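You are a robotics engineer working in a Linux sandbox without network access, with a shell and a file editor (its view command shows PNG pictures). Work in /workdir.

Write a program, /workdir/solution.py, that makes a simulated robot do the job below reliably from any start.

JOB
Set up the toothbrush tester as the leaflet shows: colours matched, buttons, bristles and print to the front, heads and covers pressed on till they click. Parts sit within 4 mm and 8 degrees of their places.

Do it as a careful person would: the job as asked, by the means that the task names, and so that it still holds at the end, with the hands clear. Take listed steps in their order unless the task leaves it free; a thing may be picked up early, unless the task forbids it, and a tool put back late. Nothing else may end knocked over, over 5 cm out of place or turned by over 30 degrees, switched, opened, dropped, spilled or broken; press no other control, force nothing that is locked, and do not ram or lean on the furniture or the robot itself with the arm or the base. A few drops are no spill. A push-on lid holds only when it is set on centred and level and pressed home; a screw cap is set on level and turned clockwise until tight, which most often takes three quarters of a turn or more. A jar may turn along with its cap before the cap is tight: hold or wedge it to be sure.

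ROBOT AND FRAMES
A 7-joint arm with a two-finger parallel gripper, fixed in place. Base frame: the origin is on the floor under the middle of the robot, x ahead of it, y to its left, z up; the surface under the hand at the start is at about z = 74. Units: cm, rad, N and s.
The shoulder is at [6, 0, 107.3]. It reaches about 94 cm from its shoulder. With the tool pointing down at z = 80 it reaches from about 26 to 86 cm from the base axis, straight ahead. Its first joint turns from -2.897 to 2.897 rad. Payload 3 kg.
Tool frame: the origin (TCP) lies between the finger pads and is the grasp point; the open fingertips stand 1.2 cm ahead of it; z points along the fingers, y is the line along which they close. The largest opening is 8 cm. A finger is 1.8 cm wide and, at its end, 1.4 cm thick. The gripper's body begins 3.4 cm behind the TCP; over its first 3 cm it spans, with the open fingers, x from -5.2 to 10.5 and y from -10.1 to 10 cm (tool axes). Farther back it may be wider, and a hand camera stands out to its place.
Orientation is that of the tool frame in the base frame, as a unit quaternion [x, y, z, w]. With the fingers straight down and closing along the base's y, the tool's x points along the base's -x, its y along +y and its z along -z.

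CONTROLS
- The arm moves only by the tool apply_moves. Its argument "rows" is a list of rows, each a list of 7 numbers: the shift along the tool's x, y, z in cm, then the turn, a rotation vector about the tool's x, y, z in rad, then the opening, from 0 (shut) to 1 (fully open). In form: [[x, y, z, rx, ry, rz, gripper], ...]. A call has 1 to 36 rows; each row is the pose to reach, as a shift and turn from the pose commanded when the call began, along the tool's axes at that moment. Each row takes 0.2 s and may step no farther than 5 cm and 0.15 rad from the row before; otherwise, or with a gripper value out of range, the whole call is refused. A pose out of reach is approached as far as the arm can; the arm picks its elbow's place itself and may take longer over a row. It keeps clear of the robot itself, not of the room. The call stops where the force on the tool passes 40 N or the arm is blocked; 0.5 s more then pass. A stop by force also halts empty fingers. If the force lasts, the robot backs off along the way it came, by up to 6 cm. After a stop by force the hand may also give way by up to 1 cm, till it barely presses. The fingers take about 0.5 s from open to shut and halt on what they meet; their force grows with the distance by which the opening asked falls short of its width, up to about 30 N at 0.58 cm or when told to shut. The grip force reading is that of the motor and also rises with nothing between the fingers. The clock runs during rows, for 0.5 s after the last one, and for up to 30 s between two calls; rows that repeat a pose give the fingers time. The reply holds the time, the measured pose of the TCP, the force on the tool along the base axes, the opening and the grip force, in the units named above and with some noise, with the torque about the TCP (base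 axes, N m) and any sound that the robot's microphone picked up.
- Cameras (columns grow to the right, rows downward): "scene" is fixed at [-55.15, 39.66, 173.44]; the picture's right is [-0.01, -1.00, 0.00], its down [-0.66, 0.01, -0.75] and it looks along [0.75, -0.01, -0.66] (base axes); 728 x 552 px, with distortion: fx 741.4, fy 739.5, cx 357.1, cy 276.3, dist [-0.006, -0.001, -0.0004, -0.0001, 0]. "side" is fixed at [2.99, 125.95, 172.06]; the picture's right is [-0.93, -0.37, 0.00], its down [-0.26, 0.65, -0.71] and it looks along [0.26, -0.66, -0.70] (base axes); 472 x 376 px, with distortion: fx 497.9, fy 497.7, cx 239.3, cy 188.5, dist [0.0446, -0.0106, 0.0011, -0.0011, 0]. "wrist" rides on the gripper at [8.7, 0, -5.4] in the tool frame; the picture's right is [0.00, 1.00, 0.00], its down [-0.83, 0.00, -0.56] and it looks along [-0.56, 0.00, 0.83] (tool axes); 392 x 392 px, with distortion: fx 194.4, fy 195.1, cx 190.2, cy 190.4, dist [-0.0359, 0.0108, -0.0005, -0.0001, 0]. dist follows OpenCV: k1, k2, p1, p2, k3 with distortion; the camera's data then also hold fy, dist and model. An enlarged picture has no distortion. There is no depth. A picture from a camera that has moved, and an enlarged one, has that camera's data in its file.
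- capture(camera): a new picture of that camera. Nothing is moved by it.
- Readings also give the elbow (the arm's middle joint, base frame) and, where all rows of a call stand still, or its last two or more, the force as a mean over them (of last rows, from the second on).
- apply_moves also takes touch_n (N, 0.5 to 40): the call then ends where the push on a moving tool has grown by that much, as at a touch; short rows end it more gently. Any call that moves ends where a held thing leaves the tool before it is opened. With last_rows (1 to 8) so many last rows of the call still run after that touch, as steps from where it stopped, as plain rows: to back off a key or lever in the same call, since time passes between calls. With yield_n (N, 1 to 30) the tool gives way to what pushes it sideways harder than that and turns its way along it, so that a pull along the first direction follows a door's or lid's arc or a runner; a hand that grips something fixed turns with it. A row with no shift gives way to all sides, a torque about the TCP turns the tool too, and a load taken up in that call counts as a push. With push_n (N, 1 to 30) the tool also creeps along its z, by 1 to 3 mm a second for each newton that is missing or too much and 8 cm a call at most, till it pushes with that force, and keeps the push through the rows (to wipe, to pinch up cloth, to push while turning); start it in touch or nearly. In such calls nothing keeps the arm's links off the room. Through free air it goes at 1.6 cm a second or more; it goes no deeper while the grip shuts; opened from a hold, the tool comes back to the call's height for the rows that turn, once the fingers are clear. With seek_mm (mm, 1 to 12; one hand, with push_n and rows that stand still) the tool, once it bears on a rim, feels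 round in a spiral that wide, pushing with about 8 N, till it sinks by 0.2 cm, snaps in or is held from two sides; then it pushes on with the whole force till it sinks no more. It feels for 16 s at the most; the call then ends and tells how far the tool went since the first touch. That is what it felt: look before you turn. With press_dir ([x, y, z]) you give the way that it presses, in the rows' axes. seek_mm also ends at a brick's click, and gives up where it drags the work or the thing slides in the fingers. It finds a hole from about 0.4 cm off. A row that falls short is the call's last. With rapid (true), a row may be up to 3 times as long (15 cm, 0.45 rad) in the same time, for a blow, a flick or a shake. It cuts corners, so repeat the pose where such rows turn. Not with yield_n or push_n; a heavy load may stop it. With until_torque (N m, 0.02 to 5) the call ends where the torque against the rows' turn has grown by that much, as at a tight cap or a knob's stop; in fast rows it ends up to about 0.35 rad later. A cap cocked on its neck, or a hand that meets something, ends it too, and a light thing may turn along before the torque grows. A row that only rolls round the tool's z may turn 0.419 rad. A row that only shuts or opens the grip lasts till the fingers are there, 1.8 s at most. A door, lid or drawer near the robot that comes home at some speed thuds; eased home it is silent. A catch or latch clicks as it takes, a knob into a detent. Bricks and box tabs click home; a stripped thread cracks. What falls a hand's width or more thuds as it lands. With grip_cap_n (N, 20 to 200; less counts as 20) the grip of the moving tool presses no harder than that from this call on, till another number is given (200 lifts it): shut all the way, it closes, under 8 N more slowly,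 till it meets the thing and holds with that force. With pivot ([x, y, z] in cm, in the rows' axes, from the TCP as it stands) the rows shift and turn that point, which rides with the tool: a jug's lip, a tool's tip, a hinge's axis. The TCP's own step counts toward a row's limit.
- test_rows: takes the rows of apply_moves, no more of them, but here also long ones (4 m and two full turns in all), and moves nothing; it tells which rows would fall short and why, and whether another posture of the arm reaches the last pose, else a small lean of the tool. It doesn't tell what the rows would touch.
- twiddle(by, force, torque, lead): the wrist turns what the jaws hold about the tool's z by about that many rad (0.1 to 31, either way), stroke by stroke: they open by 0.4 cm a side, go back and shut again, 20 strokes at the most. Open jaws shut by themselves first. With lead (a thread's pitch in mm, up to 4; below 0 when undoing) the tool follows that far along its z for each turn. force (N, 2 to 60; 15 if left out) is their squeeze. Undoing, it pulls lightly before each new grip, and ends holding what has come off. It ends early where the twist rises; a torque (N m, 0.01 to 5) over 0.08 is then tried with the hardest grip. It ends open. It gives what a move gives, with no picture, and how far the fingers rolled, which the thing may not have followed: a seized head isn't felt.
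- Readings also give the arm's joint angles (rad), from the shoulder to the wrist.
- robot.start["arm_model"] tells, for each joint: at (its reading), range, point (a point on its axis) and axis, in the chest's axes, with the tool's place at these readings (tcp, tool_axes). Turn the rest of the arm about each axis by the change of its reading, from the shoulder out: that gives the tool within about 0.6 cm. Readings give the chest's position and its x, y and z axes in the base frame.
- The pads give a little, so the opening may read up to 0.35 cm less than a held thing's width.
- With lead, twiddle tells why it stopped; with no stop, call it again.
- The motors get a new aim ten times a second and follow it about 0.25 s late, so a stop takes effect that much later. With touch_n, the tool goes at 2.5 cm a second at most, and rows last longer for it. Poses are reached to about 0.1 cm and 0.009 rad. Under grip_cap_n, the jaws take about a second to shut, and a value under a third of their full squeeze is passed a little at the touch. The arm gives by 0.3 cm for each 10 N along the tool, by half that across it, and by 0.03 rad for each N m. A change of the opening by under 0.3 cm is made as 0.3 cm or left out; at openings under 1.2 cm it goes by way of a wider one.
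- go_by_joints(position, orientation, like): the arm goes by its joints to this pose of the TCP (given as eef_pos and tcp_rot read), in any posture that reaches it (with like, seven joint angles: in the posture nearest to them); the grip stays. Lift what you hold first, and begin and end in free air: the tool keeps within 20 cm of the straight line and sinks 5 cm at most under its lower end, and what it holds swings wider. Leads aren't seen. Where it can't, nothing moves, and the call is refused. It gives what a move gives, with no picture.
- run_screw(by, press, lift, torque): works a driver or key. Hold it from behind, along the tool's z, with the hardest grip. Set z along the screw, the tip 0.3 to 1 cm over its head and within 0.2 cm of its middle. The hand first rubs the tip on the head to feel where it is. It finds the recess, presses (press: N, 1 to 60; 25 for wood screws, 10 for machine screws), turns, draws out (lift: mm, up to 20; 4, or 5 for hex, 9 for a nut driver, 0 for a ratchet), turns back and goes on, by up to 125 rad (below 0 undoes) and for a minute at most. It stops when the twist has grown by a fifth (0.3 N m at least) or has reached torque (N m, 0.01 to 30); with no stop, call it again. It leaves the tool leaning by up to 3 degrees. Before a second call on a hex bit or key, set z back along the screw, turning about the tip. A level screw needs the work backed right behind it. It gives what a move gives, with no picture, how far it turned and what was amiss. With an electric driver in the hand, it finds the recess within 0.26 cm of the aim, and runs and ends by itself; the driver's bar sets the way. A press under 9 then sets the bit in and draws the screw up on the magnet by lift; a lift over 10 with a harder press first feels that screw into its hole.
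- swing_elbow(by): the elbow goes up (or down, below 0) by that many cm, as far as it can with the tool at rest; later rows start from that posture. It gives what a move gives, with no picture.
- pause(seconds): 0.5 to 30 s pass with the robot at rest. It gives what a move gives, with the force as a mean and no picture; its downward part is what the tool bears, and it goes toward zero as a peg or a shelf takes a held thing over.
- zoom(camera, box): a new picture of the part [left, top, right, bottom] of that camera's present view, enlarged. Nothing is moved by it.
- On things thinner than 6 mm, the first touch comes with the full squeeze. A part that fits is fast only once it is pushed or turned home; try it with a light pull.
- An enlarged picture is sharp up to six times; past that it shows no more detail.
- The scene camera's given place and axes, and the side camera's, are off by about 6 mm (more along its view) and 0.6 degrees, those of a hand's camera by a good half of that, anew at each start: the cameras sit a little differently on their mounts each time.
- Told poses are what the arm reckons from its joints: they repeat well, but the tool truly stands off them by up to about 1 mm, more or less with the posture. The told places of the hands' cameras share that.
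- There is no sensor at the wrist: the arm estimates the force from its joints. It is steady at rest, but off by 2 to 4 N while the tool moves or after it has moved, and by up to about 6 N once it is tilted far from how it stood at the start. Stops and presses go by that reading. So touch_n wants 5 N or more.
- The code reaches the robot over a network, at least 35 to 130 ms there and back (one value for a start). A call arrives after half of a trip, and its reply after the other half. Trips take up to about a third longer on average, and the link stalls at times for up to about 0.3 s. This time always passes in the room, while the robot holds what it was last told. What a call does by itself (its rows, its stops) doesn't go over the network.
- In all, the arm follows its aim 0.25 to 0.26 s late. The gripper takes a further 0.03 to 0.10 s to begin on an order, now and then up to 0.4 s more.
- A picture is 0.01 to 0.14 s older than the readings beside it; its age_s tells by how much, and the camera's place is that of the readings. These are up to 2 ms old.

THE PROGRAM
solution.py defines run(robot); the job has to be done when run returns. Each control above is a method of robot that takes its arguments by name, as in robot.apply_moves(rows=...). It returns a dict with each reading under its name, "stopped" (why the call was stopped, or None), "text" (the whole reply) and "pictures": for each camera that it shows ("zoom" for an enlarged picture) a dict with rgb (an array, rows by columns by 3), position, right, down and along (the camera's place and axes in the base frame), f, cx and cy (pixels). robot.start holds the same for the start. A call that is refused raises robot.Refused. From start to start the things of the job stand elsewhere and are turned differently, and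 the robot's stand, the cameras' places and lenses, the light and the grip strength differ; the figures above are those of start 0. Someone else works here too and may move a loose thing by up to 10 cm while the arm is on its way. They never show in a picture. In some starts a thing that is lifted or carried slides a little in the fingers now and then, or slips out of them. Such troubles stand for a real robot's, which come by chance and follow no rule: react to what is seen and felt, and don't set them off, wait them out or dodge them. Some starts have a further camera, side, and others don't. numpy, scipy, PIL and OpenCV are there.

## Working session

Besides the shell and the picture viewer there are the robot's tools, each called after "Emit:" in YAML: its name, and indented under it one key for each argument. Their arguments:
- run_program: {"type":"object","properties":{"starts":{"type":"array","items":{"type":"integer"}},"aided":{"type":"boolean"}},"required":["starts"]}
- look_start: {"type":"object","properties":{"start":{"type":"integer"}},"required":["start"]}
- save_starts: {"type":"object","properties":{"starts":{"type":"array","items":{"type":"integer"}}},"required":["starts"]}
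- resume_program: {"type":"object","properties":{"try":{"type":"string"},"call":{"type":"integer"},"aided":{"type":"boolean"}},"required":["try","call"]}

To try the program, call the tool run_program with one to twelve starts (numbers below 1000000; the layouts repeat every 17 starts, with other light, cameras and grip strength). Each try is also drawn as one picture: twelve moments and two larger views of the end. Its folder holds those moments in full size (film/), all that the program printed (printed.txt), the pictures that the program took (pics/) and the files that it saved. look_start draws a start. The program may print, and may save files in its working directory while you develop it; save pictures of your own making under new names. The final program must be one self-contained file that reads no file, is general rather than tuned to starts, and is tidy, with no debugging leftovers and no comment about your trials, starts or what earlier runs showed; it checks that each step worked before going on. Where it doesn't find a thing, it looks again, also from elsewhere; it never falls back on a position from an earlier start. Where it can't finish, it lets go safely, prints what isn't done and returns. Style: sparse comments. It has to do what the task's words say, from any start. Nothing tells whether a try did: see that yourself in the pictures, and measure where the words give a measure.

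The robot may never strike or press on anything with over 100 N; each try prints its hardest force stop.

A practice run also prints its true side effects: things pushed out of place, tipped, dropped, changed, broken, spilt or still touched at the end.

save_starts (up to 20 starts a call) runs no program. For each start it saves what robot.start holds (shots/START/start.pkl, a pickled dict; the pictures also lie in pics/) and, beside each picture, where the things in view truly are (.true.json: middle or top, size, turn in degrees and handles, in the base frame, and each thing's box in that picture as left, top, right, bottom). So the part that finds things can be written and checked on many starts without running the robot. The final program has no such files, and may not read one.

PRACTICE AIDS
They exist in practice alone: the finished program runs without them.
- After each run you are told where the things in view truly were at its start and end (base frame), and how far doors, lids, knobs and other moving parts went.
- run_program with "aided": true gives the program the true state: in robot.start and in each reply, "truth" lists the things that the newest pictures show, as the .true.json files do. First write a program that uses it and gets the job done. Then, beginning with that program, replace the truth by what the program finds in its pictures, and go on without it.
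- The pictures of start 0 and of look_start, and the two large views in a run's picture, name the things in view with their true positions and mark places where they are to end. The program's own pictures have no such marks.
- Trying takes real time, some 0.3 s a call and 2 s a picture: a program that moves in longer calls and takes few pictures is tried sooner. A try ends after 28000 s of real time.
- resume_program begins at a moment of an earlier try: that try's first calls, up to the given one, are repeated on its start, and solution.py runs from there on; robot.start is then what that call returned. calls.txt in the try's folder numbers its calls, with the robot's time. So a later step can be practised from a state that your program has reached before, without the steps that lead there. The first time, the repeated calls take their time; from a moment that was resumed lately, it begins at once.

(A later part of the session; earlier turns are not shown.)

```bash
cd /workdir; cat src/6_eye.py src/7_plan.py
```

```text
class Eye:
    """The wrist camera."""

    def __init__(self, arm):
        self.arm = arm
        self.mount = CAMERA.copy()
        self.lens = arm.robot.capture(camera="wrist")["pictures"]["wrist"]

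    def zoom(self, frame, held=False):
        picture = self.arm.robot.zoom(camera="wrist", box=[int(v) for v in frame])["pictures"]["zoom"]
        axes = np.stack([picture["right"], picture["down"], picture["along"]], 1)
        tool = pose(self.arm.at[:3, 3], Rotation.from_matrix(axes @ CAMERA[:3, :3].T).as_matrix())
        hand = [box((-3, 2.0), (-10, 10), (-5, -3.4))] + ([] if held else finger_pieces(self.arm.opening))
        view = View(picture, tool @ self.mount, [apply(tool, piece) for piece in hand])
        view.tool = tool
        return view

    def wide(self, load=()):
        view = self.zoom((0, 0, *self.lens["rgb"].shape[1::-1]))
        view.blind |= view.draw(load, grow=6)
        return view

    def shoot(self, points, margin=0.5, held=False):
        """An enlarged picture that just takes in these points."""
        q = apply(inverse(self.arm.at @ self.mount), points)
        depth = np.maximum(q[:, 2:], 1)
        pixels = self.lens["f"] * q[:, :2] / depth + (self.lens["cx"], self.lens["cy"])
        size = np.array(self.lens["rgb"].shape[1::-1])
        low, high = np.clip(pixels.min(0), 0, size), np.clip(pixels.max(0), 0, size)
        half = (high - low).max() / 2 + 3 + margin * self.lens["f"] / depth.mean()
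        half = np.clip(half, size.max() / 12, size.min() / 2)
        middle = np.clip((low + high) / 2, half, size - half)
        return self.zoom((*(middle - half), *(middle + half)), held)

    def station(self, target, yaw, elevation, distance):
        """The tool pose from which the camera sees the target a little above the fingers."""
        R = down(yaw, elevation - 1.13)
        sight = np.array([np.cos(yaw) * np.cos(elevation), np.sin(yaw) * np.cos(elevation), np.sin(elevation)])
        return pose(target + distance * sight - R @ CAMERA[:3, 3], R)

    def calibrate(self, views, plinth):
        """Finds how the camera really sits on the hand, and the plinth's pose, from views of the plinth's top."""
        start = plinth.T

        def place(x):
            for view in views:
                view.camera = view.tool @ CAMERA @ pose(x[:3], turn(x[3:6]))
            return start @ standing(*x[6:10])

        def misses(x):
            T = place(x)
            edges = [(((found - view.project(apply(T, points))) * normals).sum(1) - x[10]) * clear
                     for view, (points, normals, found, clear) in zip(views, pairs)]
            return np.concatenate(edges + [x[:3] / 0.5, x[3:6] / 0.01, x[10:] / 0.3])

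        x = np.zeros(11)
        for reach in (20, 14, 9, 5, 3, 2):
            pairs = [matches(view, plinth, place(x), reach) for view in views]
            result = optimize.least_squares(misses, x, loss="cauchy", f_scale=reach / 4,
                                            x_scale=[1] * 3 + [0.03] * 3 + [1] * 3 + [0.05, 10])
            x = result.x
        plinth.T = place(x)
        self.mount = CAMERA @ pose(x[:3], turn(x[3:6]))
        return np.median(abs(result.fun[result.fun != 0]))


# ---------------------------------------------------------------- planning

HOVER = 6.0
LOW = 4.7                       # a load is carried at least this high over the table
NOTHING = np.zeros((1, 3))      # stands for no surface at all
SYMMETRY = {"cradle": 2, "cover": 4}


@dataclass(eq=False)
class Grasp:
    T: np.ndarray       # the tool's pose in the thing's frame
    width: float
    cost: float = 0.0
    play: float = 1.8   # how much wider the fingers stand as they come down
    skew: float = 0.0   # how far the hand must lean across the thing to reach it

    def tool(self, T):
        return T @ self.T @ pose(R=turn(self.skew * X))

    def akin(self, other):
        """Whether both hold the same corner of the card, with each finger on the same face."""
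        return self.T[0, 3] * other.T[0, 3] > 0 and self.T[:3, 1] @ other.T[:3, 1] > 0


def level(tool):
    return lean_of(tool) > 1.5


def backed(tool, distance):
    """Where the hand comes from: from above, or from behind if it is level."""
    return shifted(tool, distance * (-tool[:3, 2] if level(tool) else Z))


def grasps(points, yaws, tilts, width, cost=0.0):
    return [Grasp(pose(point, down(yaw, tilt)), width, cost + 0.05 * k)
            for k, point in enumerate(points) for yaw in yaws for tilt in tilts]


FRONT, BACK = -np.pi / 2, np.pi / 2
TILTS = (0, -0.25, 0.25, -0.5, 0.5)
ASIDE = (0, -0.5, 0.5, -1, 1, -1.57, 1.57, -2.3, 2.3, 3.14)
GRASPS = {
    "cradle": [grasp for yaw, width in ((FRONT, 4.0), (BACK, 4.0), (0, 4.8), (np.pi, 4.8)) for grasp in
               grasps([(0, 0, 2.2), (0, 0, 2.55)], [yaw], TILTS + (-0.8, 0.8), width, 0.01 * width)
               + grasps([turn(yaw * Z) @ (-1.4, 0, 2.3)], [yaw], (0.55, 0.65, 0.8), width)],
    "handle": [grasp for a in ASIDE for grasp in grasps([(0, 0, 12)], [FRONT + a], TILTS, 2.35, 0.3 * abs(a))],
    "head": [grasp for a in ASIDE for grasp in grasps([(0, 0, 4.9)], [FRONT + a], TILTS, 0.9, 0.3 * abs(a))],
    "cover": grasps([(0, 0, 1.6), (0, 0, 1.9)], (FRONT, BACK, 0, np.pi), TILTS, 1.9),
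    "card": [grasp for side in (-1, 1) for way, cost in ((1, 0), (-1, 2.5)) for grasp in
             grasps([(9.0 * side, 0, 13.0)], [0 if side * way > 0 else np.pi],
                    -way * np.array([0, 0.3, 0.6, 0.97, 1.08, 1.2]), 0.3, cost)],
}
# Where a lying part is taken: heights along its axis, and how far above that axis.
LYING = {"cradle": ((2.45, 1.7, 1.1), (0, 0.7, 1.4)), "handle": ((11.3, 9.5), (0.1, 0.45, 0.8)),
         "head": ((4.9,), (0.4, 0.7, 0.95)), "cover": ((1.5, 1.0), (0.45, 0.8))}


def grasps_for(part):
    """The ways to take a part as it rests."""
    R = part.T[:3, :3]
    if R[2, 2] > 0.8 or part.kind == "card":
        return GRASPS[part.kind]
    heights, lifts = LYING[part.kind]
    size = np.ptp(part.shape.vertices, axis=0)
    if part.kind in ROUND:
        across = [(unit(np.cross(R[:, 2], Z)), 2.45 if part.kind == "handle" else 0.9, heights)]
    else:
        across = [(R[:, k], size[k], heights if k < 2 else (size[k] / 2,)) for k in range(3) if abs(R[2, k]) < 0.35]
    found = []
    for axis, width, heights in across:
        for y in (axis, -axis):
            z = -unit(Z - y * y[2])
            axes = np.c_[np.cross(y, z), y, z]
            found += [Grasp(inverse(part.T) @ pose(apply(part.T, height * Z) - lift * z, axes @ turn(tilt * Y)),
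                            width, 0.05 * k + 0.3 * lift)
                      for k, height in enumerate(heights) for lift in lifts for tilt in np.arange(-0.45, 0.8, 0.15)]
    return found


def hand_boxes(opening):
    """Lowest and highest (x, |y|, z) of boxes round the hand, in the tool frame. The first three are a finger."""
    h = opening / 2
    return np.array([[(-0.95, h, -1.1), (0.95, h + 1.45, 1.22)],
                     [(-1.1, h + 0.4, -2.0), (1.1, h + 2.2, -0.6)],
                     [(-1.3, h + 0.4, -3.4), (1.3, h + 2.9, -2.0)],
                     [(-3.3, -3.3, -11), (3.3, 10.3, -3.4)],
                     [(-5.3, -2.3, -9), (10.6, 2.3, -3.4)],
                     [(-5.5, -5.5, -30), (5.5, 5.5, -11)]])


def box_gap(points, low, high):
    if not len(points):
        return np.inf
    out = np.maximum(low - points, points - high)
    return (norm(np.maximum(out, 0)) + np.minimum(out.max(1), 0)).min()


class Planner:
    """Finds grasps and paths that the arm reaches and that keep clear of the things on the table."""

    def __init__(self, arm, table):
        self.arm, self.table = arm, table

    def surfaces(self, *but):
        return np.vstack([NOTHING] + [apply(thing.T, thing.shape.skin) for thing in self.table.known(*but)])

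    def clearance(self, T, opening, surfaces, load=None, thinner=0.3):
        """The least gap from the hand, or from a load (thing, its pose in the tool frame), to these surfaces
        and the table. The fingers, whose shape is known best, count as somewhat thinner."""
        local = apply(inverse(T), surfaces[norm(surfaces - T[:3, 3]) < 34])
        folded = np.c_[local[:, 0], abs(local[:, 1]), local[:, 2]]
        gaps = []
        for i, (low, high) in enumerate(hand_boxes(opening)):
            corners = apply(T, box(*zip(low * (1, 0, 1) - high * Y, high)))
            gaps.append(min(box_gap(folded, low, high), self.table.gap(corners)) + thinner * (i < 3))
        if load:
            thing, grip = load
            corners = thing.shape.vertices
            gaps += [box_gap(apply(inverse(grip), local), corners.min(0), corners.max(0)),
                     thing.points(T @ grip)[:, 2].min() - TABLE]
        return min(gaps)

    def elbow_room(self, T, surfaces, drift=0.0):
        """The least gap from the wrist and forearm to these surfaces. It counts as small where the elbow
        or the wrist is stretched, and as negative beyond the arm's reach."""
        joints = self.arm.solve(T)
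        if joints is None:
            return -1.0
        centres, radii = self.arm.limbs(joints)
        gaps = np.minimum(self.table.gap(centres[:, None]), cdist(centres, surfaces).min(1)) - radii - drift
        return min(*gaps, 10 + 9 * joints[1], 8 * joints[3] - 2.9, 1.6 + 8 * abs(joints[5]), 20 - 10 * abs(joints[4]))

    def reachable(self, T, surfaces, drift=0.0):
        return self.elbow_room(T, surfaces, drift) > 1.5

    def risk(self, part, T, grasp, surfaces):
        """What it costs that the arm comes near other things as it comes down on the part, were that at T."""
        tool, opening = grasp.tool(T), grasp.width + grasp.play
        own = apply(inverse(grasp.T), part.shape.skin)
        if min(box_gap(np.c_[own[:, 0], abs(own[:, 1]), own[:, 2]], *b) for b in hand_boxes(opening)[3:]) < 0.3:
            return np.inf
        hand = min(self.clearance(backed(tool, distance), opening, surfaces) for distance in (0, 1.5, 3.5, HOVER))
        stations = [tool, backed(tool, HOVER)] + [shifted(tool, 30 * Z)] * int(level(tool))
        arm = hand > 0.42 and min(self.elbow_room(station, surfaces) for station in stations)
        return 0.3 * max(0.7 - hand, 0) + 0.3 * max(4.5 - arm, 0) if arm > 1.5 else np.inf

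    def takes(self, part, *ignored, among=None):
        """The grasps with which the hand gets at the part where it is."""
        surfaces, found = self.surfaces(part, *ignored), []
        for grasp in grasps_for(part) if among is None else among:
            options = [grasp, replace(grasp, play=0.9, cost=grasp.cost + 0.7)]
            if part.kind == "card" and part.T[2, 2] > 0.99:
                options += [replace(grasp, skew=skew, cost=grasp.cost + 5) for skew in (-0.06, 0.06, -0.13, 0.13)]
            for option in options:
                risk = self.risk(part, part.T, option, surfaces)
                if risk < np.inf:
                    found.append(replace(option, cost=option.cost + risk))
                    break
        return [grasp for grasp in found if not grasp.skew] or found

    def link(self, part, options, targets, check=None):
        """The best of the grasps that serves at one of the targets, given as (pose, cost), with that pose."""
        if not options or not targets:
            return None
        surfaces, holds = self.surfaces(part), np.array([grasp.T for grasp in options])
        tools = np.array([T for T, _ in targets])[:, None] @ holds
        costs = (lean_of(tools) ** 2 + lean_of(part.T @ holds) ** 2 + [0.3 * part.mishaps(hold) for hold in holds]
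                 + 0.04 * abs(wrap(twist_of(tools) - self.arm.bearing(tools) - np.pi))
                 + np.add.outer([cost for _, cost in targets], [grasp.cost for grasp in options]))
        lowest = (tools[..., 2, :3] @ box((-5.3, 10.6), (0,), (-3.4,)).T).min(-1) + tools[..., 2, 3]
        costs[(lean_of(tools) > 1.45) | (lowest < TABLE + 0.4)] = np.inf
        least, best = np.inf, None
        for i, k in zip(*np.unravel_index(np.argsort(costs, axis=None, kind="stable"), costs.shape)):
            if costs[i, k] >= least:
                break
            grasp, target = options[k], targets[i][0]
            total = costs[i, k] + self.risk(part, target, Grasp(grasp.T, grasp.width), surfaces)
            if total < least and (check is None or check(grasp, target)):
                least, best = total, (grasp, target)
        return best

    def room(self, part, T, surfaces):
        """The gap round the part, were it at T."""
        corners = part.shape.vertices
        return box_gap(apply(inverse(T), surfaces), corners.min(0), corners.max(0))

    def free_spots(self, part, surfaces):
        """A few roomy and a few handy spots on the table, with their costs. Handy ones are near the part and
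        well away from the table's edge."""
        spots = apply(self.table.plinth.T, box(np.arange(-39, 40, 3), np.arange(-18, 16, 3), (0,)))
        around = lathe((0, 4))[::4]
        spots = spots[self.table.bare((spots[:, None] + around).reshape(-1, 3)).reshape(len(spots), -1).all(1)]
        room = np.minimum(cdist(spots[:, :2], surfaces[:, :2]).min(1), 13)
        strain = np.interp(norm(spots[:, :2]), (36, 46, 58, 80), (1.5, 0, 0, 1.2))
        costs = ((0.04 + 0.008 * part.size) * (13 - room) + strain + 0.02 * norm((spots - part.middle())[:, :2])
                 + np.interp(self.table.inset(spots), (0, 12, 15, 40), (2.4, 0, 0, 1.2)))
        chosen = []
        for ranking, count, apart in ((4 * strain - room, 5, 8), (costs, 10, 4)):
            for k in np.argsort(ranking):
                if room[k] > 4 and len(chosen) < count and all(norm(spots[k] - spots[i]) > apart for i in chosen):
                    chosen.append(k)
        return [(spots[k], costs[k]) for k in chosen]

    def stopovers(self, part):
        """Poses on free spots of the table, with their costs, from which the part is easier to take."""
        surfaces = self.surfaces(part)
        tips = [(0.4, 1)] if part.kind in SYMMETRY else []
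        if tips and part.T[2, 2] < -0.5:
            tips += [(1.57, 2), (2.2 if part.kind == "cover" else 1.95, 2.5)]
        rests = [(np.eye(3), 0.0)] + [(turn(tip * axis), cost) for tip, cost in tips for axis in (X, -X, Y, -Y)]
        if part.T[2, 2] < 0.8 and part.kind != "card":
            rests.append((part.T[:3, :3], 5))
        found = []
        for spot, toll in self.free_spots(part, surfaces):
            for R, cost in rests:
                for yaw in np.arange(12) * np.pi / 6:
                    T = part.resting(turn(yaw * Z) @ R)
                    T = shifted(T, (spot - part.middle(T)) * (1, 1, 0))
                    if self.room(part, T, surfaces) > 2 and self.table.bears(part, T):
                        found.append((T, cost + toll + (0 if part.faced else angle(T[:3, 1], spot * (1, 1, 0)))))
        return found

    def obstacles(self, part):
        """A grasp that only loose parts are in the way of, and those parts."""
        loose = [other for other in self.table.known(part) if other.kind in ROUND and not other.done]
        choices = [(grasp, [other for other in loose if self.hinders(other, other.T, part, grasp)])
                   for grasp in self.takes(part, *loose)]
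        return min(choices, key=lambda choice: len(choice[1]) + choice[0].cost, default=(None, []))

    def hinders(self, other, T, part, grasp):
        alone = self.risk(part, part.T, grasp, NOTHING)
        return self.risk(part, part.T, grasp, apply(T, other.shape.skin)) > alone + 0.4

    def ways_apart(self, part):
        """The top of a small part, and the shifts that give it the most room."""
        surfaces, skin = self.surfaces(part), apply(part.T, part.shape.skin)
        top = skin[skin[:, 2] > skin[:, 2].max() - 0.1].mean(0)
        others = surfaces[surfaces[:, 2] > skin[:, 2].min() + 0.2]

        def merit(way):
            return (sum(self.room(part, shifted(part.T, t * way), others) for t in (0.2, 0.5, 1))
                    - 2 * max(norm((top + way)[:2]) - 80, 0))

        ways = [way for way in lathe((0, 4.5))[::2] if self.table.bears(part, shifted(part.T, way))]
        return top, sorted(ways, key=merit, reverse=True)[:3]

    def ways_off(self, card):
        """The middle of a card that rests on other things, and the shifts that best bring it down on the table."""
        top, surfaces, heights = card.middle() + 0.15 * Z, self.surfaces(card), card.points()[:, 2]
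        surfaces, axes = surfaces[surfaces[:, 2] < heights.max()], turn(yaw_of(card.T) * Z)

        def under(way):
            return (abs((surfaces - top - way) @ axes[:, :2]) < (10.6, 7.6)).all(1)

        def toll(way):
            swept = np.any([under(t * way) for t in np.linspace(0, 1, 6)], 0) & ~under(0)
            inset = self.table.inset(top + way)
            return (swept @ np.where(surfaces[:, 2] > heights.min(), 1, 0.05) + under(way).sum() + norm(way)
                    + inset + 30 * max(8 - inset, norm((top + way)[:2]) - 80, 0))

        ways = lathe(*[(TABLE + 0.5 - top[2], distance) for distance in range(4, 23, 3)])[::2]
        return top, sorted(ways, key=toll)[:5]

    def way_out(self, part):
        """Where to set the shut fingertips on a part that is hemmed in, and the shift that draws it clear."""
        surfaces = self.surfaces(part)
        top, ways = self.ways_off(part) if part.kind == "card" else self.ways_apart(part)
        hands = [down(self.arm.bearing(part.T) + np.pi + aside, tilt)
                 for tilt in (0, -0.15, 0.15, -0.4, 0.4, -0.65, 0.65)
                 for aside in sorted(np.arange(-11, 13) * np.pi / 12, key=abs)]
        hands.sort(key=lambda R: part.mishaps(inverse(part.T) @ pose(R=R)))
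        for margin, way, R in product((0.9, 0.3), ways, hands):
            edges = box((-0.9, 0.9), (0,), (1.2,)) @ R.T
            edges = edges[edges[:, 2] < edges[:, 2].min() + 0.3]
            for lead in (0, 0.4, 0.8)[:1 + len(edges)]:
                tool = pose(top + lead * unit(way) - edges.mean(0), R)
                stations = [shifted(tool, d) for d in (0 * Z, way, way * (0.5, 0.5, 0), 1.5 * Z, HOVER * Z)]
                if (all(self.clearance(T, 0, surfaces, thinner=margin) > margin + 0.25 for T in stations)
                        and all(self.reachable(T, surfaces) for T in stations)):
                    return tool, way * (1, 1, 0)
        return None

    def way_to_edge(self, card, options):
        """Poses by which a flat card slides to where the hand can take it by a corner that juts over the edge."""
        edge, surfaces = self.table.edge, self.surfaces(card)
        face = pose(R=turn(np.sign(card.T[2, 1]) * np.pi / 2 * X)) @ pose(-7 * Z)
        us, vs, yaws = np.arange(-62, 63, 2), np.arange(2, 62, 2), np.arange(24) * np.pi / 12
        spots, low = box(us, vs, (0,)), apply(inverse(edge), surfaces[surfaces[:, 2] < TABLE + 0.5])
        gaps = np.array([cdist(*(p @ turn(yaw * Z)[:, :2] / (10, 7) for p in (spots, low)), "chebyshev").min(1) - 1
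                         for yaw in yaws])
        places = apply(edge, spots)
        open_ground = (self.table.bare(places) | (norm(places - card.middle()) < 15)) & (spots[:, 1] > 3)
        toll = np.where(open_ground & (norm(places[:, :2]) < 83), 1 + 100 * np.maximum(0.2 - gaps, 0), np.inf)
        toll = toll.reshape(len(yaws), len(us), len(vs))
        toll[:, [0, -1]] = toll[:, :, [0, -1]] = np.inf

        def laid(k, i, j, inset=0.0):
            return edge @ standing(us[i], vs[j] + inset, 0.15, yaws[k]) @ face

        here, steps = inverse(edge) @ card.T @ inverse(face), box(*[(-1, 0, 1)] * 3).astype(int)
        start = round(yaw_of(here) / yaws[1]) % len(yaws), abs(us - here[0, 3]).argmin(), abs(vs - here[1, 3]).argmin()
        cost = np.full(toll.shape, np.inf)
        cost[start] = 0
        for _ in range(100):
            reached = ndimage.grey_erosion(cost, structure=-0.3 * norm(steps).reshape(3, 3, 3), mode="wrap")
            cost = np.minimum(cost, reached + toll)
        for k, i in zip(*np.unravel_index(np.argsort(cost[:, :, 1], axis=None), cost.shape[:2])):
            if not cost[k, i, 1] < 400:
                return []
            moved = laid(k, i, 1, inset=0.7)
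            jutting = [grasp for grasp in options if self.table.gap(grasp.tool(moved)[None, :3, 3]) > 1.5]
            if any(self.risk(card, moved, grasp, surfaces) < 0.3 for grasp in jutting):
                cells = [np.array([k, i, 1])]
                while tuple(cells[-1]) != start:
                    around = (cells[-1] + steps) % cost.shape
                    cells.append(around[np.argmin(cost[tuple(around.T)] + 0.3 * norm(steps))])
                return [laid(*cell) for cell in cells[-2::-1] or cells]

    def stroke(self, card, way):
        """Poses of the open fingertips on the card's middle that take it along as much of the way as they can."""
        surfaces, best = self.surfaces(card), []

        def clear(T):
            return self.clearance(shifted(T, 0.3 * Z), 8, surfaces) > 0.7 and self.reachable(T, surfaces)

        for yaw in np.arange(24) * np.pi / 12:
            tools = [pose(card.middle(T) + 1.35 * Z, down(yaw_of(T) + yaw)) for T in [card.T, *way]]
            best = max(best, list(takewhile(clear, tools)), key=len)
        return best

    def low_road(self, goal, opening, load):
        """Stations that lead low along a line before the plinth, and then up beside the goal."""
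        arm, plinth, surfaces = self.arm, self.table.plinth.T, self.surfaces(load[0])
        for distance in range(8, 15):
            for tilt in (0, 0.12, 0.25):
                top = pose(goal[:3, 3] - distance * plinth[:3, 1], down(yaw_of(plinth) + FRONT, tilt))
                foot = shifted(top, (TABLE + LOW - load[0].points(top @ load[1])[:, 2].min()) * Z)
                corner = shifted(foot, (arm.aim - foot)[:3, 3] @ plinth[:3, 0] * plinth[:3, 0])
                poses = [corner] + arm.line(corner, foot, 2.0) + arm.line(foot, top, 2.0)
                if (all(self.clearance(T, opening, surfaces, load) > 2.05 for T in poses)
                        and all(self.reachable(T, surfaces, drift=4) for T in poses[::-3])):
                    return corner, foot, top
        return ()

    def path(self, goal, opening, load=None):
        """Two stations, over the start and over the goal, drawn in where the arm's reach is short."""
        arm, start = self.arm, self.arm.aim
        surfaces = self.surfaces(*(load or ())[:1])
        if not self.reachable(goal, surfaces):
            return None
        ends = start, goal
        needs = [min(1.5, self.clearance(T, opening, surfaces, load) - 0.15) for T in ends]
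        near = norm(goal[:2, 3] - start[:2, 3]) < 3 and norm(rotvec(inverse(start) @ goal)) < 0.3

        def clear(poses, need):
            return all(self.clearance(T, opening, surfaces, load) >= need for T in poses)

        @cache
        def station(end, height, pull):
            T = ends[end]
            over = shifted(T, (height - T[2, 3]) * Z - pull * turn(arm.bearing(T) * Z) @ X)
            leg = arm.line(T, over, 1.5)
            if np.allclose(over, T) or all(self.reachable(T, surfaces) for T in leg[::-5]) and clear(leg, needs[end]):
                return over
            return None

        heights = np.r_[start[2, 3], goal[2, 3], np.arange(TABLE + 8, TABLE + 60, 2.5)]
        options = product(heights, (0, 6, 14, 24), (0, 6, 14, 24))
        for height, *pulls in sorted(options, key=lambda o: abs(o[0] - start[2, 3]) + abs(o[0] - goal[2, 3])
                                     - 0.1 * o[0] + 1.5 * (o[1] + o[2])):
            first, second = (station(end, height, pull) for end, pull in enumerate(pulls))
            if first is None or second is None:
                continue
            across = arm.line(first, second, 2.0)
            if near and clear(across, min(needs)):
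                return first, second
            if load and min(load[0].points(T @ load[1])[:, 2].min() for T in across) < TABLE + LOW - 0.2:
                continue
            if clear(across, 2.0) and all(self.reachable(T, surfaces, drift=4) for T in across[::-3]):
                return first, second
        return None
```

```bash
cd /workdir; sed -n 1,330p src/8_job.py
```

```text
# ---------------------------------------------------------------- the job

ENTRY = {"cradle": 0.7, "handle": 1.0, "head": 1.8, "cover": 1.8, "card": 1.8}     # how deep a part goes on
CLICKING = ("head", "cover")
PLAY = {    # how far a thing that takes a part may be from where it was last seen
    "plinth": (0.3, 0.3, 0.05, 0, 0, 0.01), "cradle": (0.1, 0.1, 0.02, 0, 0, 0.02),
    "handle": (0.2, 0.2, 0.02, 0.015, 0.015, 0.03), "head": (0.3, 0.3, 0.02, 0.01, 0.01, 0.08),
}
TRIES = 10


class Job:
    def __init__(self, robot):
        self.arm = Arm(robot)
        self.eye = Eye(self.arm)
        self.table = Table()
        self.planner = Planner(self.arm, self.table)
        self.plinth = self.table.plinth
        self.first_bearing = self.arm.bearing(self.arm.at)
        self.held = self.grip = None        # the part in the hand, and its pose in the tool frame
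        self.attempts = 0                   # to mount it with this grip

    # ------------------------------------------------------------ moving

    def go(self, goal):
        """Takes the tool to a pose by a clear path; tells whether there was one."""
        arm = self.arm
        stations = self.planner.path(goal, max(arm.opening, arm.width), self.held and (self.held, self.grip))
        if stations is None:
            return False
        arrived = (arm.through(stations) and arm.raise_elbow()
                   and (np.allclose(stations[-1], goal) or arm.through([goal])))
        self.check_grip()
        if not arrived:
            raise Trouble("the arm was stopped on its way")
        return True

    def reach(self, goal, what):
        if not (self.go(goal) or self.go(shifted(self.arm.aim, 8 * Z)) and self.go(goal)):
            raise Trouble(f"there is no way to {what}")

    def withdraw(self):
        """Rises clear of everything and takes a plain posture, from wherever the arm has got to."""
        arm = self.arm
        bearing = arm.bearing(arm.at)
        height = TABLE + (50 if self.held else 40)
        plain = pose((55 * np.cos(bearing), 55 * np.sin(bearing), height), down(bearing + np.pi))
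        arm.through([shifted(arm.at, 3 * Z)])
        self.check_grip()
        if not self.go(plain):
            arm.through([shifted(arm.at, max(0, height - arm.at[2, 3]) * Z)])
            arm.by_joints(plain, arm.solve(plain))
            self.check_grip()
        if not self.held:
            arm.width = 8

    def check_grip(self):
        part = self.held
        if part:
            part.T = self.arm.at @ self.grip
            if self.arm.opening < 0.1:
                self.held, part.T, part.lost, part.fallen, part.refuted = None, None, part.T, True, ()
                raise Trouble(f"the {part.name} slipped out")

    def held_grasp(self):
        return Grasp(inverse(self.grip), self.arm.opening)

    def let_go(self):
        arm = self.arm
        arm.follow([shifted(arm.aim, (arm.at[2, 3] - arm.aim[2, 3]) * Z)])
        arm.jaws(arm.opening + (2.6 if self.held and self.held.kind == "head" else 1.7), 4)
        self.held = None
        arm.shift(HOVER * Z, 0.8)

    def view_from(self, target, yaw, elevation, distance):
        station = self.eye.station(target, yaw, elevation, distance)
        surfaces, load = self.planner.surfaces(self.held), self.held and (self.held, self.grip)
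        return self.planner.clearance(station, 8, surfaces, load) > 2 and self.go(station)

    def views_of(self, thing, margin, count):
        """Close pictures of a thing from several sides."""
        middle, distance, views = thing.middle(), 16 + 0.6 * thing.size, []
        for aside, elevation in ((0.7, 1.05), (-0.7, 1.05), (0, 1.45), (1.7, 1.15), (-1.7, 1.15), (0, 0.8), (3.1, 1.3)):
            yaw = np.arctan2(middle[1], middle[0]) + np.pi + aside
            if len(views) < count and any(self.view_from(middle, yaw, elevation, distance + d) for d in (0, 8, 18, 30)):
                views.append(self.eye.shoot(thing.points(), margin))
        if len(views) < 2:
            raise Trouble(f"the camera does not get at the {thing.name}")
        return views

    # ------------------------------------------------------------ looking round

    def find_plinth(self):
        for swing in (0.3, 1.0, -0.4, 1.7, -1.1, 2.4):
            bearing = np.clip(self.first_bearing - swing * np.copysign(1, self.first_bearing), -2.2, 2.2)
            middle = np.array([55 * np.cos(bearing), 55 * np.sin(bearing), TABLE])
            if self.view_from(middle, bearing + np.pi, 1.35, 46):
                if self.table.seek([self.eye.wide()], self.plinth, middle, 45):
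                    return
        raise Trouble("the plinth was not found")

    def overview(self, wider=False):
        """Wide pictures of the table round the plinth."""
        T, front = self.plinth.T, yaw_of(self.plinth.T) + FRONT
        spots = [((-36, 0, 0), 1.33, 44), ((-14, 0, 0), 1.33, 42), ((0, 29, 13), 0.75, 52), ((10, 0, 0), 1.33, 42),
                 ((30, 0, 0), 1.33, 44)]
        if wider:
            spots = [((u, v, 0), 1.2, 45) for u, v in ((48, -5), (25, 18), (0, 12), (-25, 18), (-50, 5), (0, -12))]
        views = []
        for target, elevation, distance in spots:
            if any(self.view_from(apply(T, target), front, elevation, distance + more) for more in (0, 7)):
                views.append(self.eye.wide(self.held.pieces() if self.held else ()))
        if not views:
            raise Trouble("the camera does not get over the table")
        return views

    def calibrate(self, wide):
        top, front = apply(self.plinth.T, 3 * Z), yaw_of(self.plinth.T) + FRONT
        views = []
        for aside, elevation, distance in ((0, 1.5, 27), (-1.5, 1.35, 30), (1.4, 1.35, 30), (0.8, 1.0, 29),
                                           (-0.7, 1.1, 36), (0, 0.85, 28)):
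            if self.view_from(top, front + aside, elevation, distance):
                views.append(self.eye.shoot(self.plinth.points(), 1.0))
        if len(views) < 4 or self.eye.calibrate(views + wide, self.plinth) > 0.6:
            raise Trouble("the camera could not be calibrated")
        if not any(self.table.read_labels(view) for view in views[::-1]):
            raise Trouble("the labels could not be read")

    def prepare(self):
        self.arm.through([shifted(self.arm.at, max(0, TABLE + 40 - self.arm.at[2, 3]) * Z)])
        self.find_plinth()
        views = self.overview()
        if not self.table.seek(views, self.plinth, self.plinth.T[:3, 3], 20):
            raise Trouble("the plinth was lost from sight")
        self.table.seek(views, self.table.leaflet, self.plinth.T[:3, 3], 60)
        self.calibrate(views)
        self.take_stock(views)

    def take_stock(self, views):
        if self.table.take_stock(views, self.held):
            for part in self.table.take_stock(views + self.overview(wider=True), self.held):
                part.fallen, part.refuted = not part.fallen, ()

    def survey(self):
        """Looks anew where everything is, and whether what was mounted is still in its place."""
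        self.withdraw()
        views, before = self.overview(), self.plinth.T
        self.table.follow(views, self.plinth, before[:3, 3], 14)
        for part in self.table.parts:
            if part.done or part.clicked:
                part.T = self.plinth.T @ inverse(before) @ part.T
        for part in reversed(self.table.parts[:-1]):
            bears = any(other.base is part and other.done for other in self.table.parts)
            if part.done and not bears and missing(views, part):
                self.attempt(self.confirm, part)
        self.take_stock(views)

    # ------------------------------------------------------------ looking closely

    def sight(self, thing, slack, reach, starts=None):
        """Measures a thing's pose anew in an enlarged picture; tells whether it was where it should be."""
        view = self.eye.shoot(thing.points(), reach)
        found = best_fit([view], thing, starts or [thing.T], slack, reach, self.table.known())
        if found.share > 0.5:
            thing.T = found.T
        return found.share > 0.5

    def sight_held(self):
        """Measures how the part sits between the fingers; tells whether that is sure."""
        self.check_grip()
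        part, tool = self.held, self.arm.at
        card = part.kind == "card"
        for far in (False, True, False):
            view = self.eye.shoot(part.points(), 4 if far else 0.8, held=True)
            found = fit_held(view, part, tool, self.grip, self.arm.opening, self.table.known(), far)
            if found.share > 0.55:
                part.T, self.grip = found.T, inverse(tool) @ found.T
            if found.share > 0.8 and not far or card:
                break
        return found.share > (0.9 if card else 0.55)

    def examine(self, part):
        """Measures the whole pose of a part from several sides."""
        views = self.views_of(part, 3, 3 if part.fallen or part.kind != "card" else 2)
        found = fit(views, part, part.T, (1, 1, 0.2, 0.02, 0.02, 0.1), 1.0, self.table.known())
        if part.kind == "card" and found.share > 0.7:
            part.T = found.T
        elif not self.table.settle(views, part):
            part.refuted += (part.middle(),)
            raise Trouble(f"the {part.name} is not where it seemed to be")
        if part.kind == "card":
            self.table.tell_front(views, part)

    # ------------------------------------------------------------ taking parts

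    def goal(self, part):
        yaw = yaw_of(part.base.T if part.kind == "cover" else self.plinth.T)
        return standing(*apply(part.base.T, part.seat), yaw)

    def goals(self, part):
        count = SYMMETRY.get(part.kind, 1)
        return [(self.goal(part) @ standing(0, 0, 0, 2 * np.pi * k / count), 0.0) for k in range(count)]

    def serving(self, card):
        """The grasps with which the card can be mounted."""
        return [grasp for grasp in GRASPS["card"] if self.planner.link(card, [grasp], self.goals(card))]

    def second_grasp(self, card, grasp, T):
        """A grasp that serves for mounting the card, and to which the hand can turn as the card stands at T."""
        surfaces = self.planner.surfaces(card)

        def turns_to(other, _):
            return all(self.arm.solve(tool) is not None and self.planner.clearance(tool, 1, surfaces) > 1
                       for tool in self.arm.line(T @ grasp.T, T @ other.T))

        return self.planner.link(card, list(filter(grasp.akin, self.serving(card))), [(T, 0)], turns_to)

    def route(self, part, options, direct=True):
        """Chooses a grasp and where to bring the part with it: to its place, or else to a stopover."""
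        planner, goals, verdicts = self.planner, self.goals(part), {}

        def in_sight(grasp, _):
            return part.kind != "cover" or lean_of(grasp.T) < 0.6

        def helps(grasp, T):
            if part.kind == "card":
                return self.second_grasp(part, grasp, T)
            if not direct or T[2, 2] < 0.8 and norm(T[2, :3] - part.T[2, :3]) > 0.1:
                return True
            if id(T) not in verdicts:
                moved = replace(part, T=T)
                steep = [other for other in grasps_for(moved) if lean_of(other.T) < 1.45]
                serving = planner.takes(moved, part, among=steep)
                upright = [(other, cost) for other, cost in stopovers if other[2, 2] > 0.8 > T[2, 2]]
                verdicts[id(T)] = planner.link(part, serving, goals, in_sight) or planner.link(part, serving, upright)
            return verdicts[id(T)]

        choice = direct and part.faced and planner.link(part, options, goals, in_sight)
        if choice:
            return choice
        stopovers = planner.stopovers(part)
        return planner.link(part, options, stopovers, helps)

    def approach(self, part, direct):
        """Brings the open hand over the part and gives the grasp."""
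        examined = part.fallen or part.kind == "card"
        if examined:
            self.examine(part)
        for _ in range(5):
            choice = self.route(part, self.planner.takes(part), direct)
            if choice:
                grasp, believed, shunned = choice[0], part.T, part.shunned
                self.arm.width, part.shunned = min(grasp.width + grasp.play, 8), (*shunned, grasp.T)
                if not self.go(backed(grasp.tool(part.T), HOVER)):
                    continue
                if level(self.arm.at):
                    return grasp
                starts = None if examined else likenesses(part, part.T)
                if self.sight(part, (0.3, 0.3, 0, 0, 0, 0.03) if examined else FLAT, 0.6, starts):
                    change, part.shunned = inverse(believed) @ part.T, shunned
                    if norm(change[:3, 3]) < 0.6 and norm(rotvec(change)) < 0.2:
                        return grasp
                    continue
            elif examined and direct:
                self.free(part)
            self.examine(part)
            examined = True
        raise Trouble(f"the hand does not get at the {part.name}")

    def free(self, part):
        """Makes room round a part that the hand does not get at."""
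        if part.kind == "card" and abs(part.T[2, 1]) > 0.7:
            self.shift_card(part)
            raise Trouble("the card had to be slid, and wants a new look")
        choice = part.kind != "card" and self.planner.way_out(part)
        if choice:
            return self.drag(part, *choice)
        grasp, others = self.planner.obstacles(part)
        if not others:
            raise Trouble(f"the {part.name} is hemmed in")
        for other in others:
            self.take(other, direct=False)
            self.put_aside(lambda _, T: not self.planner.hinders(other, T, part, grasp))

    def drag(self, part, tool, way):
        """Draws a part into the open with the shut fingertips on its top."""
        arm = self.arm
        arm.jaws(0)
        self.reach(shifted(tool, HOVER * Z), f"the {part.name}")
        part.shunned += (inverse(part.T) @ tool,)
        if not arm.trim(shifted(tool, 0.6 * Z), 0.5, touch_n=9):
            raise Trouble(f"the fingers did not get down to the {part.name}")
        arm.trim(shifted(tool, -0.1 * Z), 0.15)
        arm.press(arm.line(arm.aim, shifted(arm.aim, way), 0.3), push_n=8)
        arm.shift(HOVER * Z, 0.5)
        part.T, part.fallen = shifted(part.T, 0.7 * way), True

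    def shift_card(self, card):
        """Moves a lying card on: off what it rests on, or else to the table's edge."""
        if self.table.edge is None:
            raise Trouble("the table's edge was not found")
        if card.middle()[2] < TABLE + 0.6:
            self.slide(card)
        elif choice := self.planner.way_out(card):
            self.drag(card, *choice)
        else:
            raise Trouble("the card is hemmed in")
        card.lost = card.T

    def slide(self, card):
        """Slides a card that lies flat towards the table's edge, with the open fingertips on its face."""
        arm = self.arm
        serving = self.serving(card)
        options = [grasp for grasp in GRASPS["card"] if any(map(grasp.akin, serving))]
        tools = self.planner.stroke(card, self.planner.way_to_edge(card, options))
        if len(tools) < 2:
            raise Trouble("there is no way to slide the card to the table's edge")
        arm.jaws(8)
        self.reach(shifted(tools[0], HOVER * Z), "the card")
        arm.trim(shifted(tools[0], -0.3 * Z), 0.3, touch_n=7)
        for T in tools[1:]:
            arm.press(arm.line(arm.aim, shifted(T, (arm.aim[2, 3] - T[2, 3]) * Z), 0.7), push_n=8)
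        arm.shift(HOVER * Z, 0.5)
        card.T = tools[-1] @ inverse(tools[0]) @ card.T

    def take(self, part, direct=True):
        arm = self.arm
        if part.T is None:
```

```bash
cd /workdir; sed -n 331,640p src/8_job.py
```

```text
            raise Trouble(f"the {part.name} was not found")
        grasp = self.approach(part, direct)
        tool = grasp.tool(part.T)
        arm.trim(backed(tool, HOVER - 0.5))
        there = arm.trim(tool, 0.5, touch_n=9)
        if there:
            arm.jaws(0, 5)
        if not there or arm.opening < 0.1 or abs(arm.opening - grasp.width) > 0.55:
            part.shunned += (grasp.T,)
            arm.jaws(grasp.width + grasp.play)
            arm.through([backed(arm.aim, HOVER)], 1.0)
            raise Trouble(f"the fingers did not get round the {part.name}")
        part.refuted, self.attempts = (), 0
        self.lift(part, grasp)

    def lift(self, part, grasp):
        """Takes up the part that the fingers have shut on; they have centred it between them."""
        off = inverse(grasp.tool(part.T)) @ self.arm.at
        self.held, self.grip = part, inverse(grasp.T @ pose(off[:3, 3] * (1, 0, 1), turn(rotvec(off) * Y)))
        if grasp.skew:
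            self.draw_in(part, grasp)
        self.arm.shift((2.5 if part.kind in SYMMETRY else HOVER) * Z, 0.8)

    def draw_in(self, card, grasp):
        """Slides the card with its holder into reach and sets it upright, as it binds in the slot if it leans."""
        holder = self.table.holders["card"]
        way = -np.sign(card.T[:3, 1] @ card.T[:3, 3]) * card.T[:3, 1]
        for distance in 21 * abs(grasp.skew) + np.array([1.7, 1.5]):
            self.arm.trim(shifted(card.T @ inverse(self.grip), distance * way), 0.15)
        if holder.T is not None:
            holder.T = shifted(holder.T, distance * way)

    def deliver(self, part):
        """Mounts the held part, or takes it anew where the grip does not serve for that."""
        sure = self.sight_held() or self.attempts == 1
        choice = self.route(part, [self.held_grasp()], sure and self.attempts < 3)
        self.attempts += 1
        if choice is None:
            raise Trouble(f"there is no way to bring the {part.name} to its place")
        target = choice[1]
        if norm(target[:3, 3] - self.goal(part)[:3, 3]) > 0.01:
            self.set_down(part, target)
            if part.kind == "card":
                self.regrip(part, target)
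            else:
                self.let_go()
        elif part.kind == "card":
            self.mount_card(part)
        else:
            self.mount(part, inverse(self.goal(part)) @ target)

    def set_down(self, part, T):
        """Lowers the held part onto the table."""
        arm = self.arm
        self.reach(shifted(T, HOVER * Z) @ inverse(self.grip), f"set the {part.name} down")
        self.sight_held()
        arm.trim(shifted(T, 2 * Z) @ inverse(self.grip), 0.5, touch_n=9)
        arm.trim(shifted(T, -1.0 * Z) @ inverse(self.grip), 0.15, touch_n=7)
        self.check_grip()
        part.fallen = True

    def regrip(self, card, T):
        """Turns the loosened fingers on the standing card to a grasp that serves for mounting."""
        arm = self.arm
        grasp, _ = self.second_grasp(card, self.held_grasp(), T)
        arm.jaws(0.9, 6)
        arm.trim(T @ grasp.T, 0.5)
        arm.jaws(0, 5)
        card.T, self.attempts = T, 1
        self.lift(card, grasp)

    def put_aside(self, check=None):
        """Stands the held part on a free spot."""
        part = self.held
        choice = self.planner.link(part, [self.held_grasp()], self.planner.stopovers(part), check)
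        if choice is None:
            raise Trouble(f"there is no room to set the {part.name} down")
        self.set_down(part, choice[1])
        self.let_go()

    # ------------------------------------------------------------ mounting parts

    def aim(self, part):
        self.sight_held()
        base = part.base
        slack = np.add(PLAY[base.kind], (0, 0, 0.2 * lean_of(self.arm.at) ** 2, 0, 0, 0))
        if not self.sight(base, slack, 0.5):
            if base is not self.plinth:
                self.confirm(base)
            raise Trouble(f"the {base.name} was not seen where it was")

    def short_of(self, part):
        return (self.arm.at @ self.grip)[2, 3] - self.goal(part)[2, 3]

    def feel(self):
        """Lets the tool feel round for the opening under the part."""
        self.arm.press([self.arm.aim] * 3, push_n=10, seek_mm=4)
        self.check_grip()

    def push(self, limit, home):
        """Pushes down in small steps, up to a force; tells whether the part went home."""
        for _ in range(14):
            if home() or self.arm.force[2] > limit:
                break
            self.arm.shift(-0.2 * Z, 0.07)
        return home()

    def clicked(self):
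        return any("snap" in sound or "click" in sound for sound in self.arm.sounds)

    def mount(self, part, twist):
        arm, entry, clicks = self.arm, ENTRY[part.kind], part.kind in CLICKING

        def tool(rise):
            return shifted(self.goal(part) @ twist, rise * Z) @ inverse(self.grip)

        def entered():
            return self.short_of(part) < (1.1 if clicks else 0.3)

        # A light part would bounce far from a height, so it stays low for as long as it can.
        if self.short_of(part) < -6:
            for station in self.planner.low_road(tool(entry + 2.2), arm.opening, (part, self.grip)):
                self.go(station)
            self.sight_held()
            self.reach(tool(entry + 2.2), f"bring the {part.name}")
        else:
            self.reach(tool(HOVER), f"bring the {part.name}")
            self.aim(part)
        for attempt in range(4):
            arm.trim(tool(entry + 1.2))
            self.aim(part)
            arm.trim(tool(entry + 0.35), 0.4)
            arm.sounds.clear()
            if arm.trim(tool(-0.4), 0.12, touch_n=11) or not entered():
                self.sight_held()
            if not entered() and (attempt or not clicks):
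                self.feel()
            if entered():
                break
            arm.shift((entry + 1.2 - self.short_of(part)) * Z, 0.3)
        else:
            self.attempts += 1
            raise Trouble(f"the {part.name} did not go on")
        if clicks:
            self.push(33, lambda: self.clicked() or self.short_of(part) < -0.4)
            part.clicked = self.clicked()
        else:
            self.push(14, lambda: self.short_of(part) < 0.2)
        self.let_go()
        self.confirm(part)

    def press_top(self, part):
        """Presses a head or cover home with the shut fingertips."""
        arm = self.arm
        top = apply(part.T, part.shape.vertices[:, 2].max() * Z)
        arm.jaws(0)
        self.reach(pose(top + 4.2 * Z, down(yaw_of(self.plinth.T) + FRONT)), f"press on the {part.name}")
        arm.sounds.clear()
        arm.shift(-4.5 * Z, 0.15, touch_n=8)
        self.push(45, self.clicked)
        part.clicked, firm = self.clicked(), arm.force[2] > 40
        arm.shift(HOVER * Z, 0.8)
        arm.jaws(4)
        self.confirm(part, firm)

    def straighten(self, head):
        """Turns a head on its handle, a little too far and back, which leaves the handle midway in its play."""
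        arm, hold, spin = self.arm, GRASPS["head"][0], self.askew(head)
        arm.width = hold.width + hold.play
        self.reach(shifted(head.T @ hold.T, HOVER * Z), f"the {head.name}")
        if arm.trim(head.T @ hold.T, 0.5, touch_n=9):
            arm.jaws(0, 5)
            for back in (spin + np.copysign(0.08, spin), spin):
                arm.trim(head.T @ standing(0, 0, 0, -back) @ hold.T)
        self.let_go()
        self.confirm(head)

    def mount_card(self, card):
        """Dips the corner under the hand into the slot, draws it to the slot's end and swings the rest in."""
        arm, depth, lean, inset = self.arm, ENTRY["card"], 0.13, 1.2
        side = np.sign(inverse(self.grip)[0, 3])

        def tool(lean, inset, dip):
            mouth = pose(((10 - inset) * side, 0, depth), turn(lean * side * Y))
            return self.goal(card) @ mouth @ pose((-10 * side, 0, -dip)) @ inverse(self.grip)

        def dipped():
            return apply(self.goal(card), depth * Z)[2] - apply(arm.at @ self.grip, 10 * side * X)[2]

        self.reach(tool(lean, inset, -HOVER), "bring the card")
        self.aim(card)
        for _ in range(3):
            arm.trim(tool(lean, inset, -1.5), 0.4, touch_n=9)
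            self.aim(card)
            arm.trim(tool(lean, inset, 0.9), 0.1, touch_n=6)
            if dipped() < 0.6:
                self.feel()
            if dipped() > 0.6:
                break
        else:
            arm.shift(HOVER * Z, 0.4)
            self.attempts += 2
            raise Trouble("the card did not find the slot")
        across = self.goal(card)[:3, 1]
        beside = (arm.at[:3, 3] - tool(lean, inset, 0.9)[:3, 3]) @ across * across
        for T in [tool(lean, inset, 0.9)] + [tool(share * lean, -0.25, 0.9) for share in (1, 0.6, 0.3, 0)]:
            arm.trim(shifted(T, beside), 0.15)
        arm.trim(shifted(tool(0, -0.1, depth + 0.3), beside), 0.12, touch_n=7)
        self.check_grip()
        self.let_go()
        self.confirm(card)

    def seated(self, part):
        goal = self.goal(part)
        middle = part.shape.vertices[:, 2].max() / 2 * Z
        return norm(apply(part.T, middle) - apply(goal, middle)) < 0.38 and norm(rotvec(inverse(goal) @ part.T)) < 0.13

    def askew(self, part):
        """How far a head's bristles are turned from the front; a few degrees count as nothing."""
        spin = wrap(yaw_of(part.T) - yaw_of(self.goal(part)))
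        return spin if part.kind == "head" and abs(spin) > 0.1 else 0

    def confirm(self, part, pressed=False):
        """Checks in pictures that the part sits in its place."""
        part.T, part.done, part.fallen = self.goal(part), False, True
        spins = np.arange(24) * np.pi / 12 if part.kind == "head" else (0,)
        starts = [part.T @ standing(0, 0, 0, spin) for spin in spins]
        seen = part.kind != "card" and self.sight(part, (0.3, 0.3, 0.1, 0.01, 0.01, 0.05), 0.4, starts)
        if not (seen and self.seated(part)):
            part.T = self.goal(part)
            starts = [T @ pose(rise * Z, turn(lean * X))
                      for T in starts for rise in (0, 0.7) for lean in (0, -0.04, 0.04)]
            views = self.views_of(part, 1, 3)
            found = best_fit(views, part, starts, (0.5, 0.5, 0.3, 0.05, 0.05, 0.1), 0.7, self.table.known())
            if found.share < 0.5:
                part.clicked = False
                raise Trouble(f"the {part.name} is not in its place")
            part.T = found.T
            if part.kind == "card" and part.lost is not None:
                self.table.tell_front(views, part)
        part.clicked = part.clicked or pressed and self.seated(part)
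        part.done = part.clicked and not self.askew(part) if part.kind in CLICKING else self.seated(part)
        part.fallen = not part.done

    def perched(self, part):
        """Whether a head or cover is on its base, so that it only wants pressing or turning."""
        return (part.kind in CLICKING and part.T is not None and not self.held
                and norm(part.T[:3, 3] - self.goal(part)[:3, 3]) < 1.2 and part.T[2, 2] > 0.97)

    # ------------------------------------------------------------ the whole

    def attempt(self, step, *arguments):
        """Runs a step; tells whether it got through."""
        try:
            step(*arguments)
        except (Trouble, self.arm.robot.Refused, ValueError, cv2.error) as trouble:
            print(trouble)
            return False
        return True

    def due(self):
        """The next part in the leaflet's order that can still be mounted."""
        return next((part for part in self.table.parts
                     if not part.done and part.tries < TRIES and (part.base is self.plinth or part.base.done)), None)

    def advance(self, part):
        part.tries += 1
        if self.held and self.held is not part:
            self.put_aside()
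        if self.perched(part):
            return self.straighten(part) if self.askew(part) else self.press_top(part)
        if not self.held:
            self.take(part)
        self.deliver(part)

    def work(self):
        if any(self.attempt(self.prepare) for _ in range(3)):
            while part := self.due():
                if not (self.attempt(self.advance, part) and self.due()):
                    self.attempt(self.survey)
        for _ in range(3):
            if self.held and not self.attempt(self.put_aside):
                self.attempt(self.survey)
        left = [part.name for part in self.table.parts if not part.done]
        if left:
            self.attempt(self.withdraw)
        print("not done: " + ", ".join(left) if left else "the tester is set up")


def run(robot):
    Job(robot).work()
```

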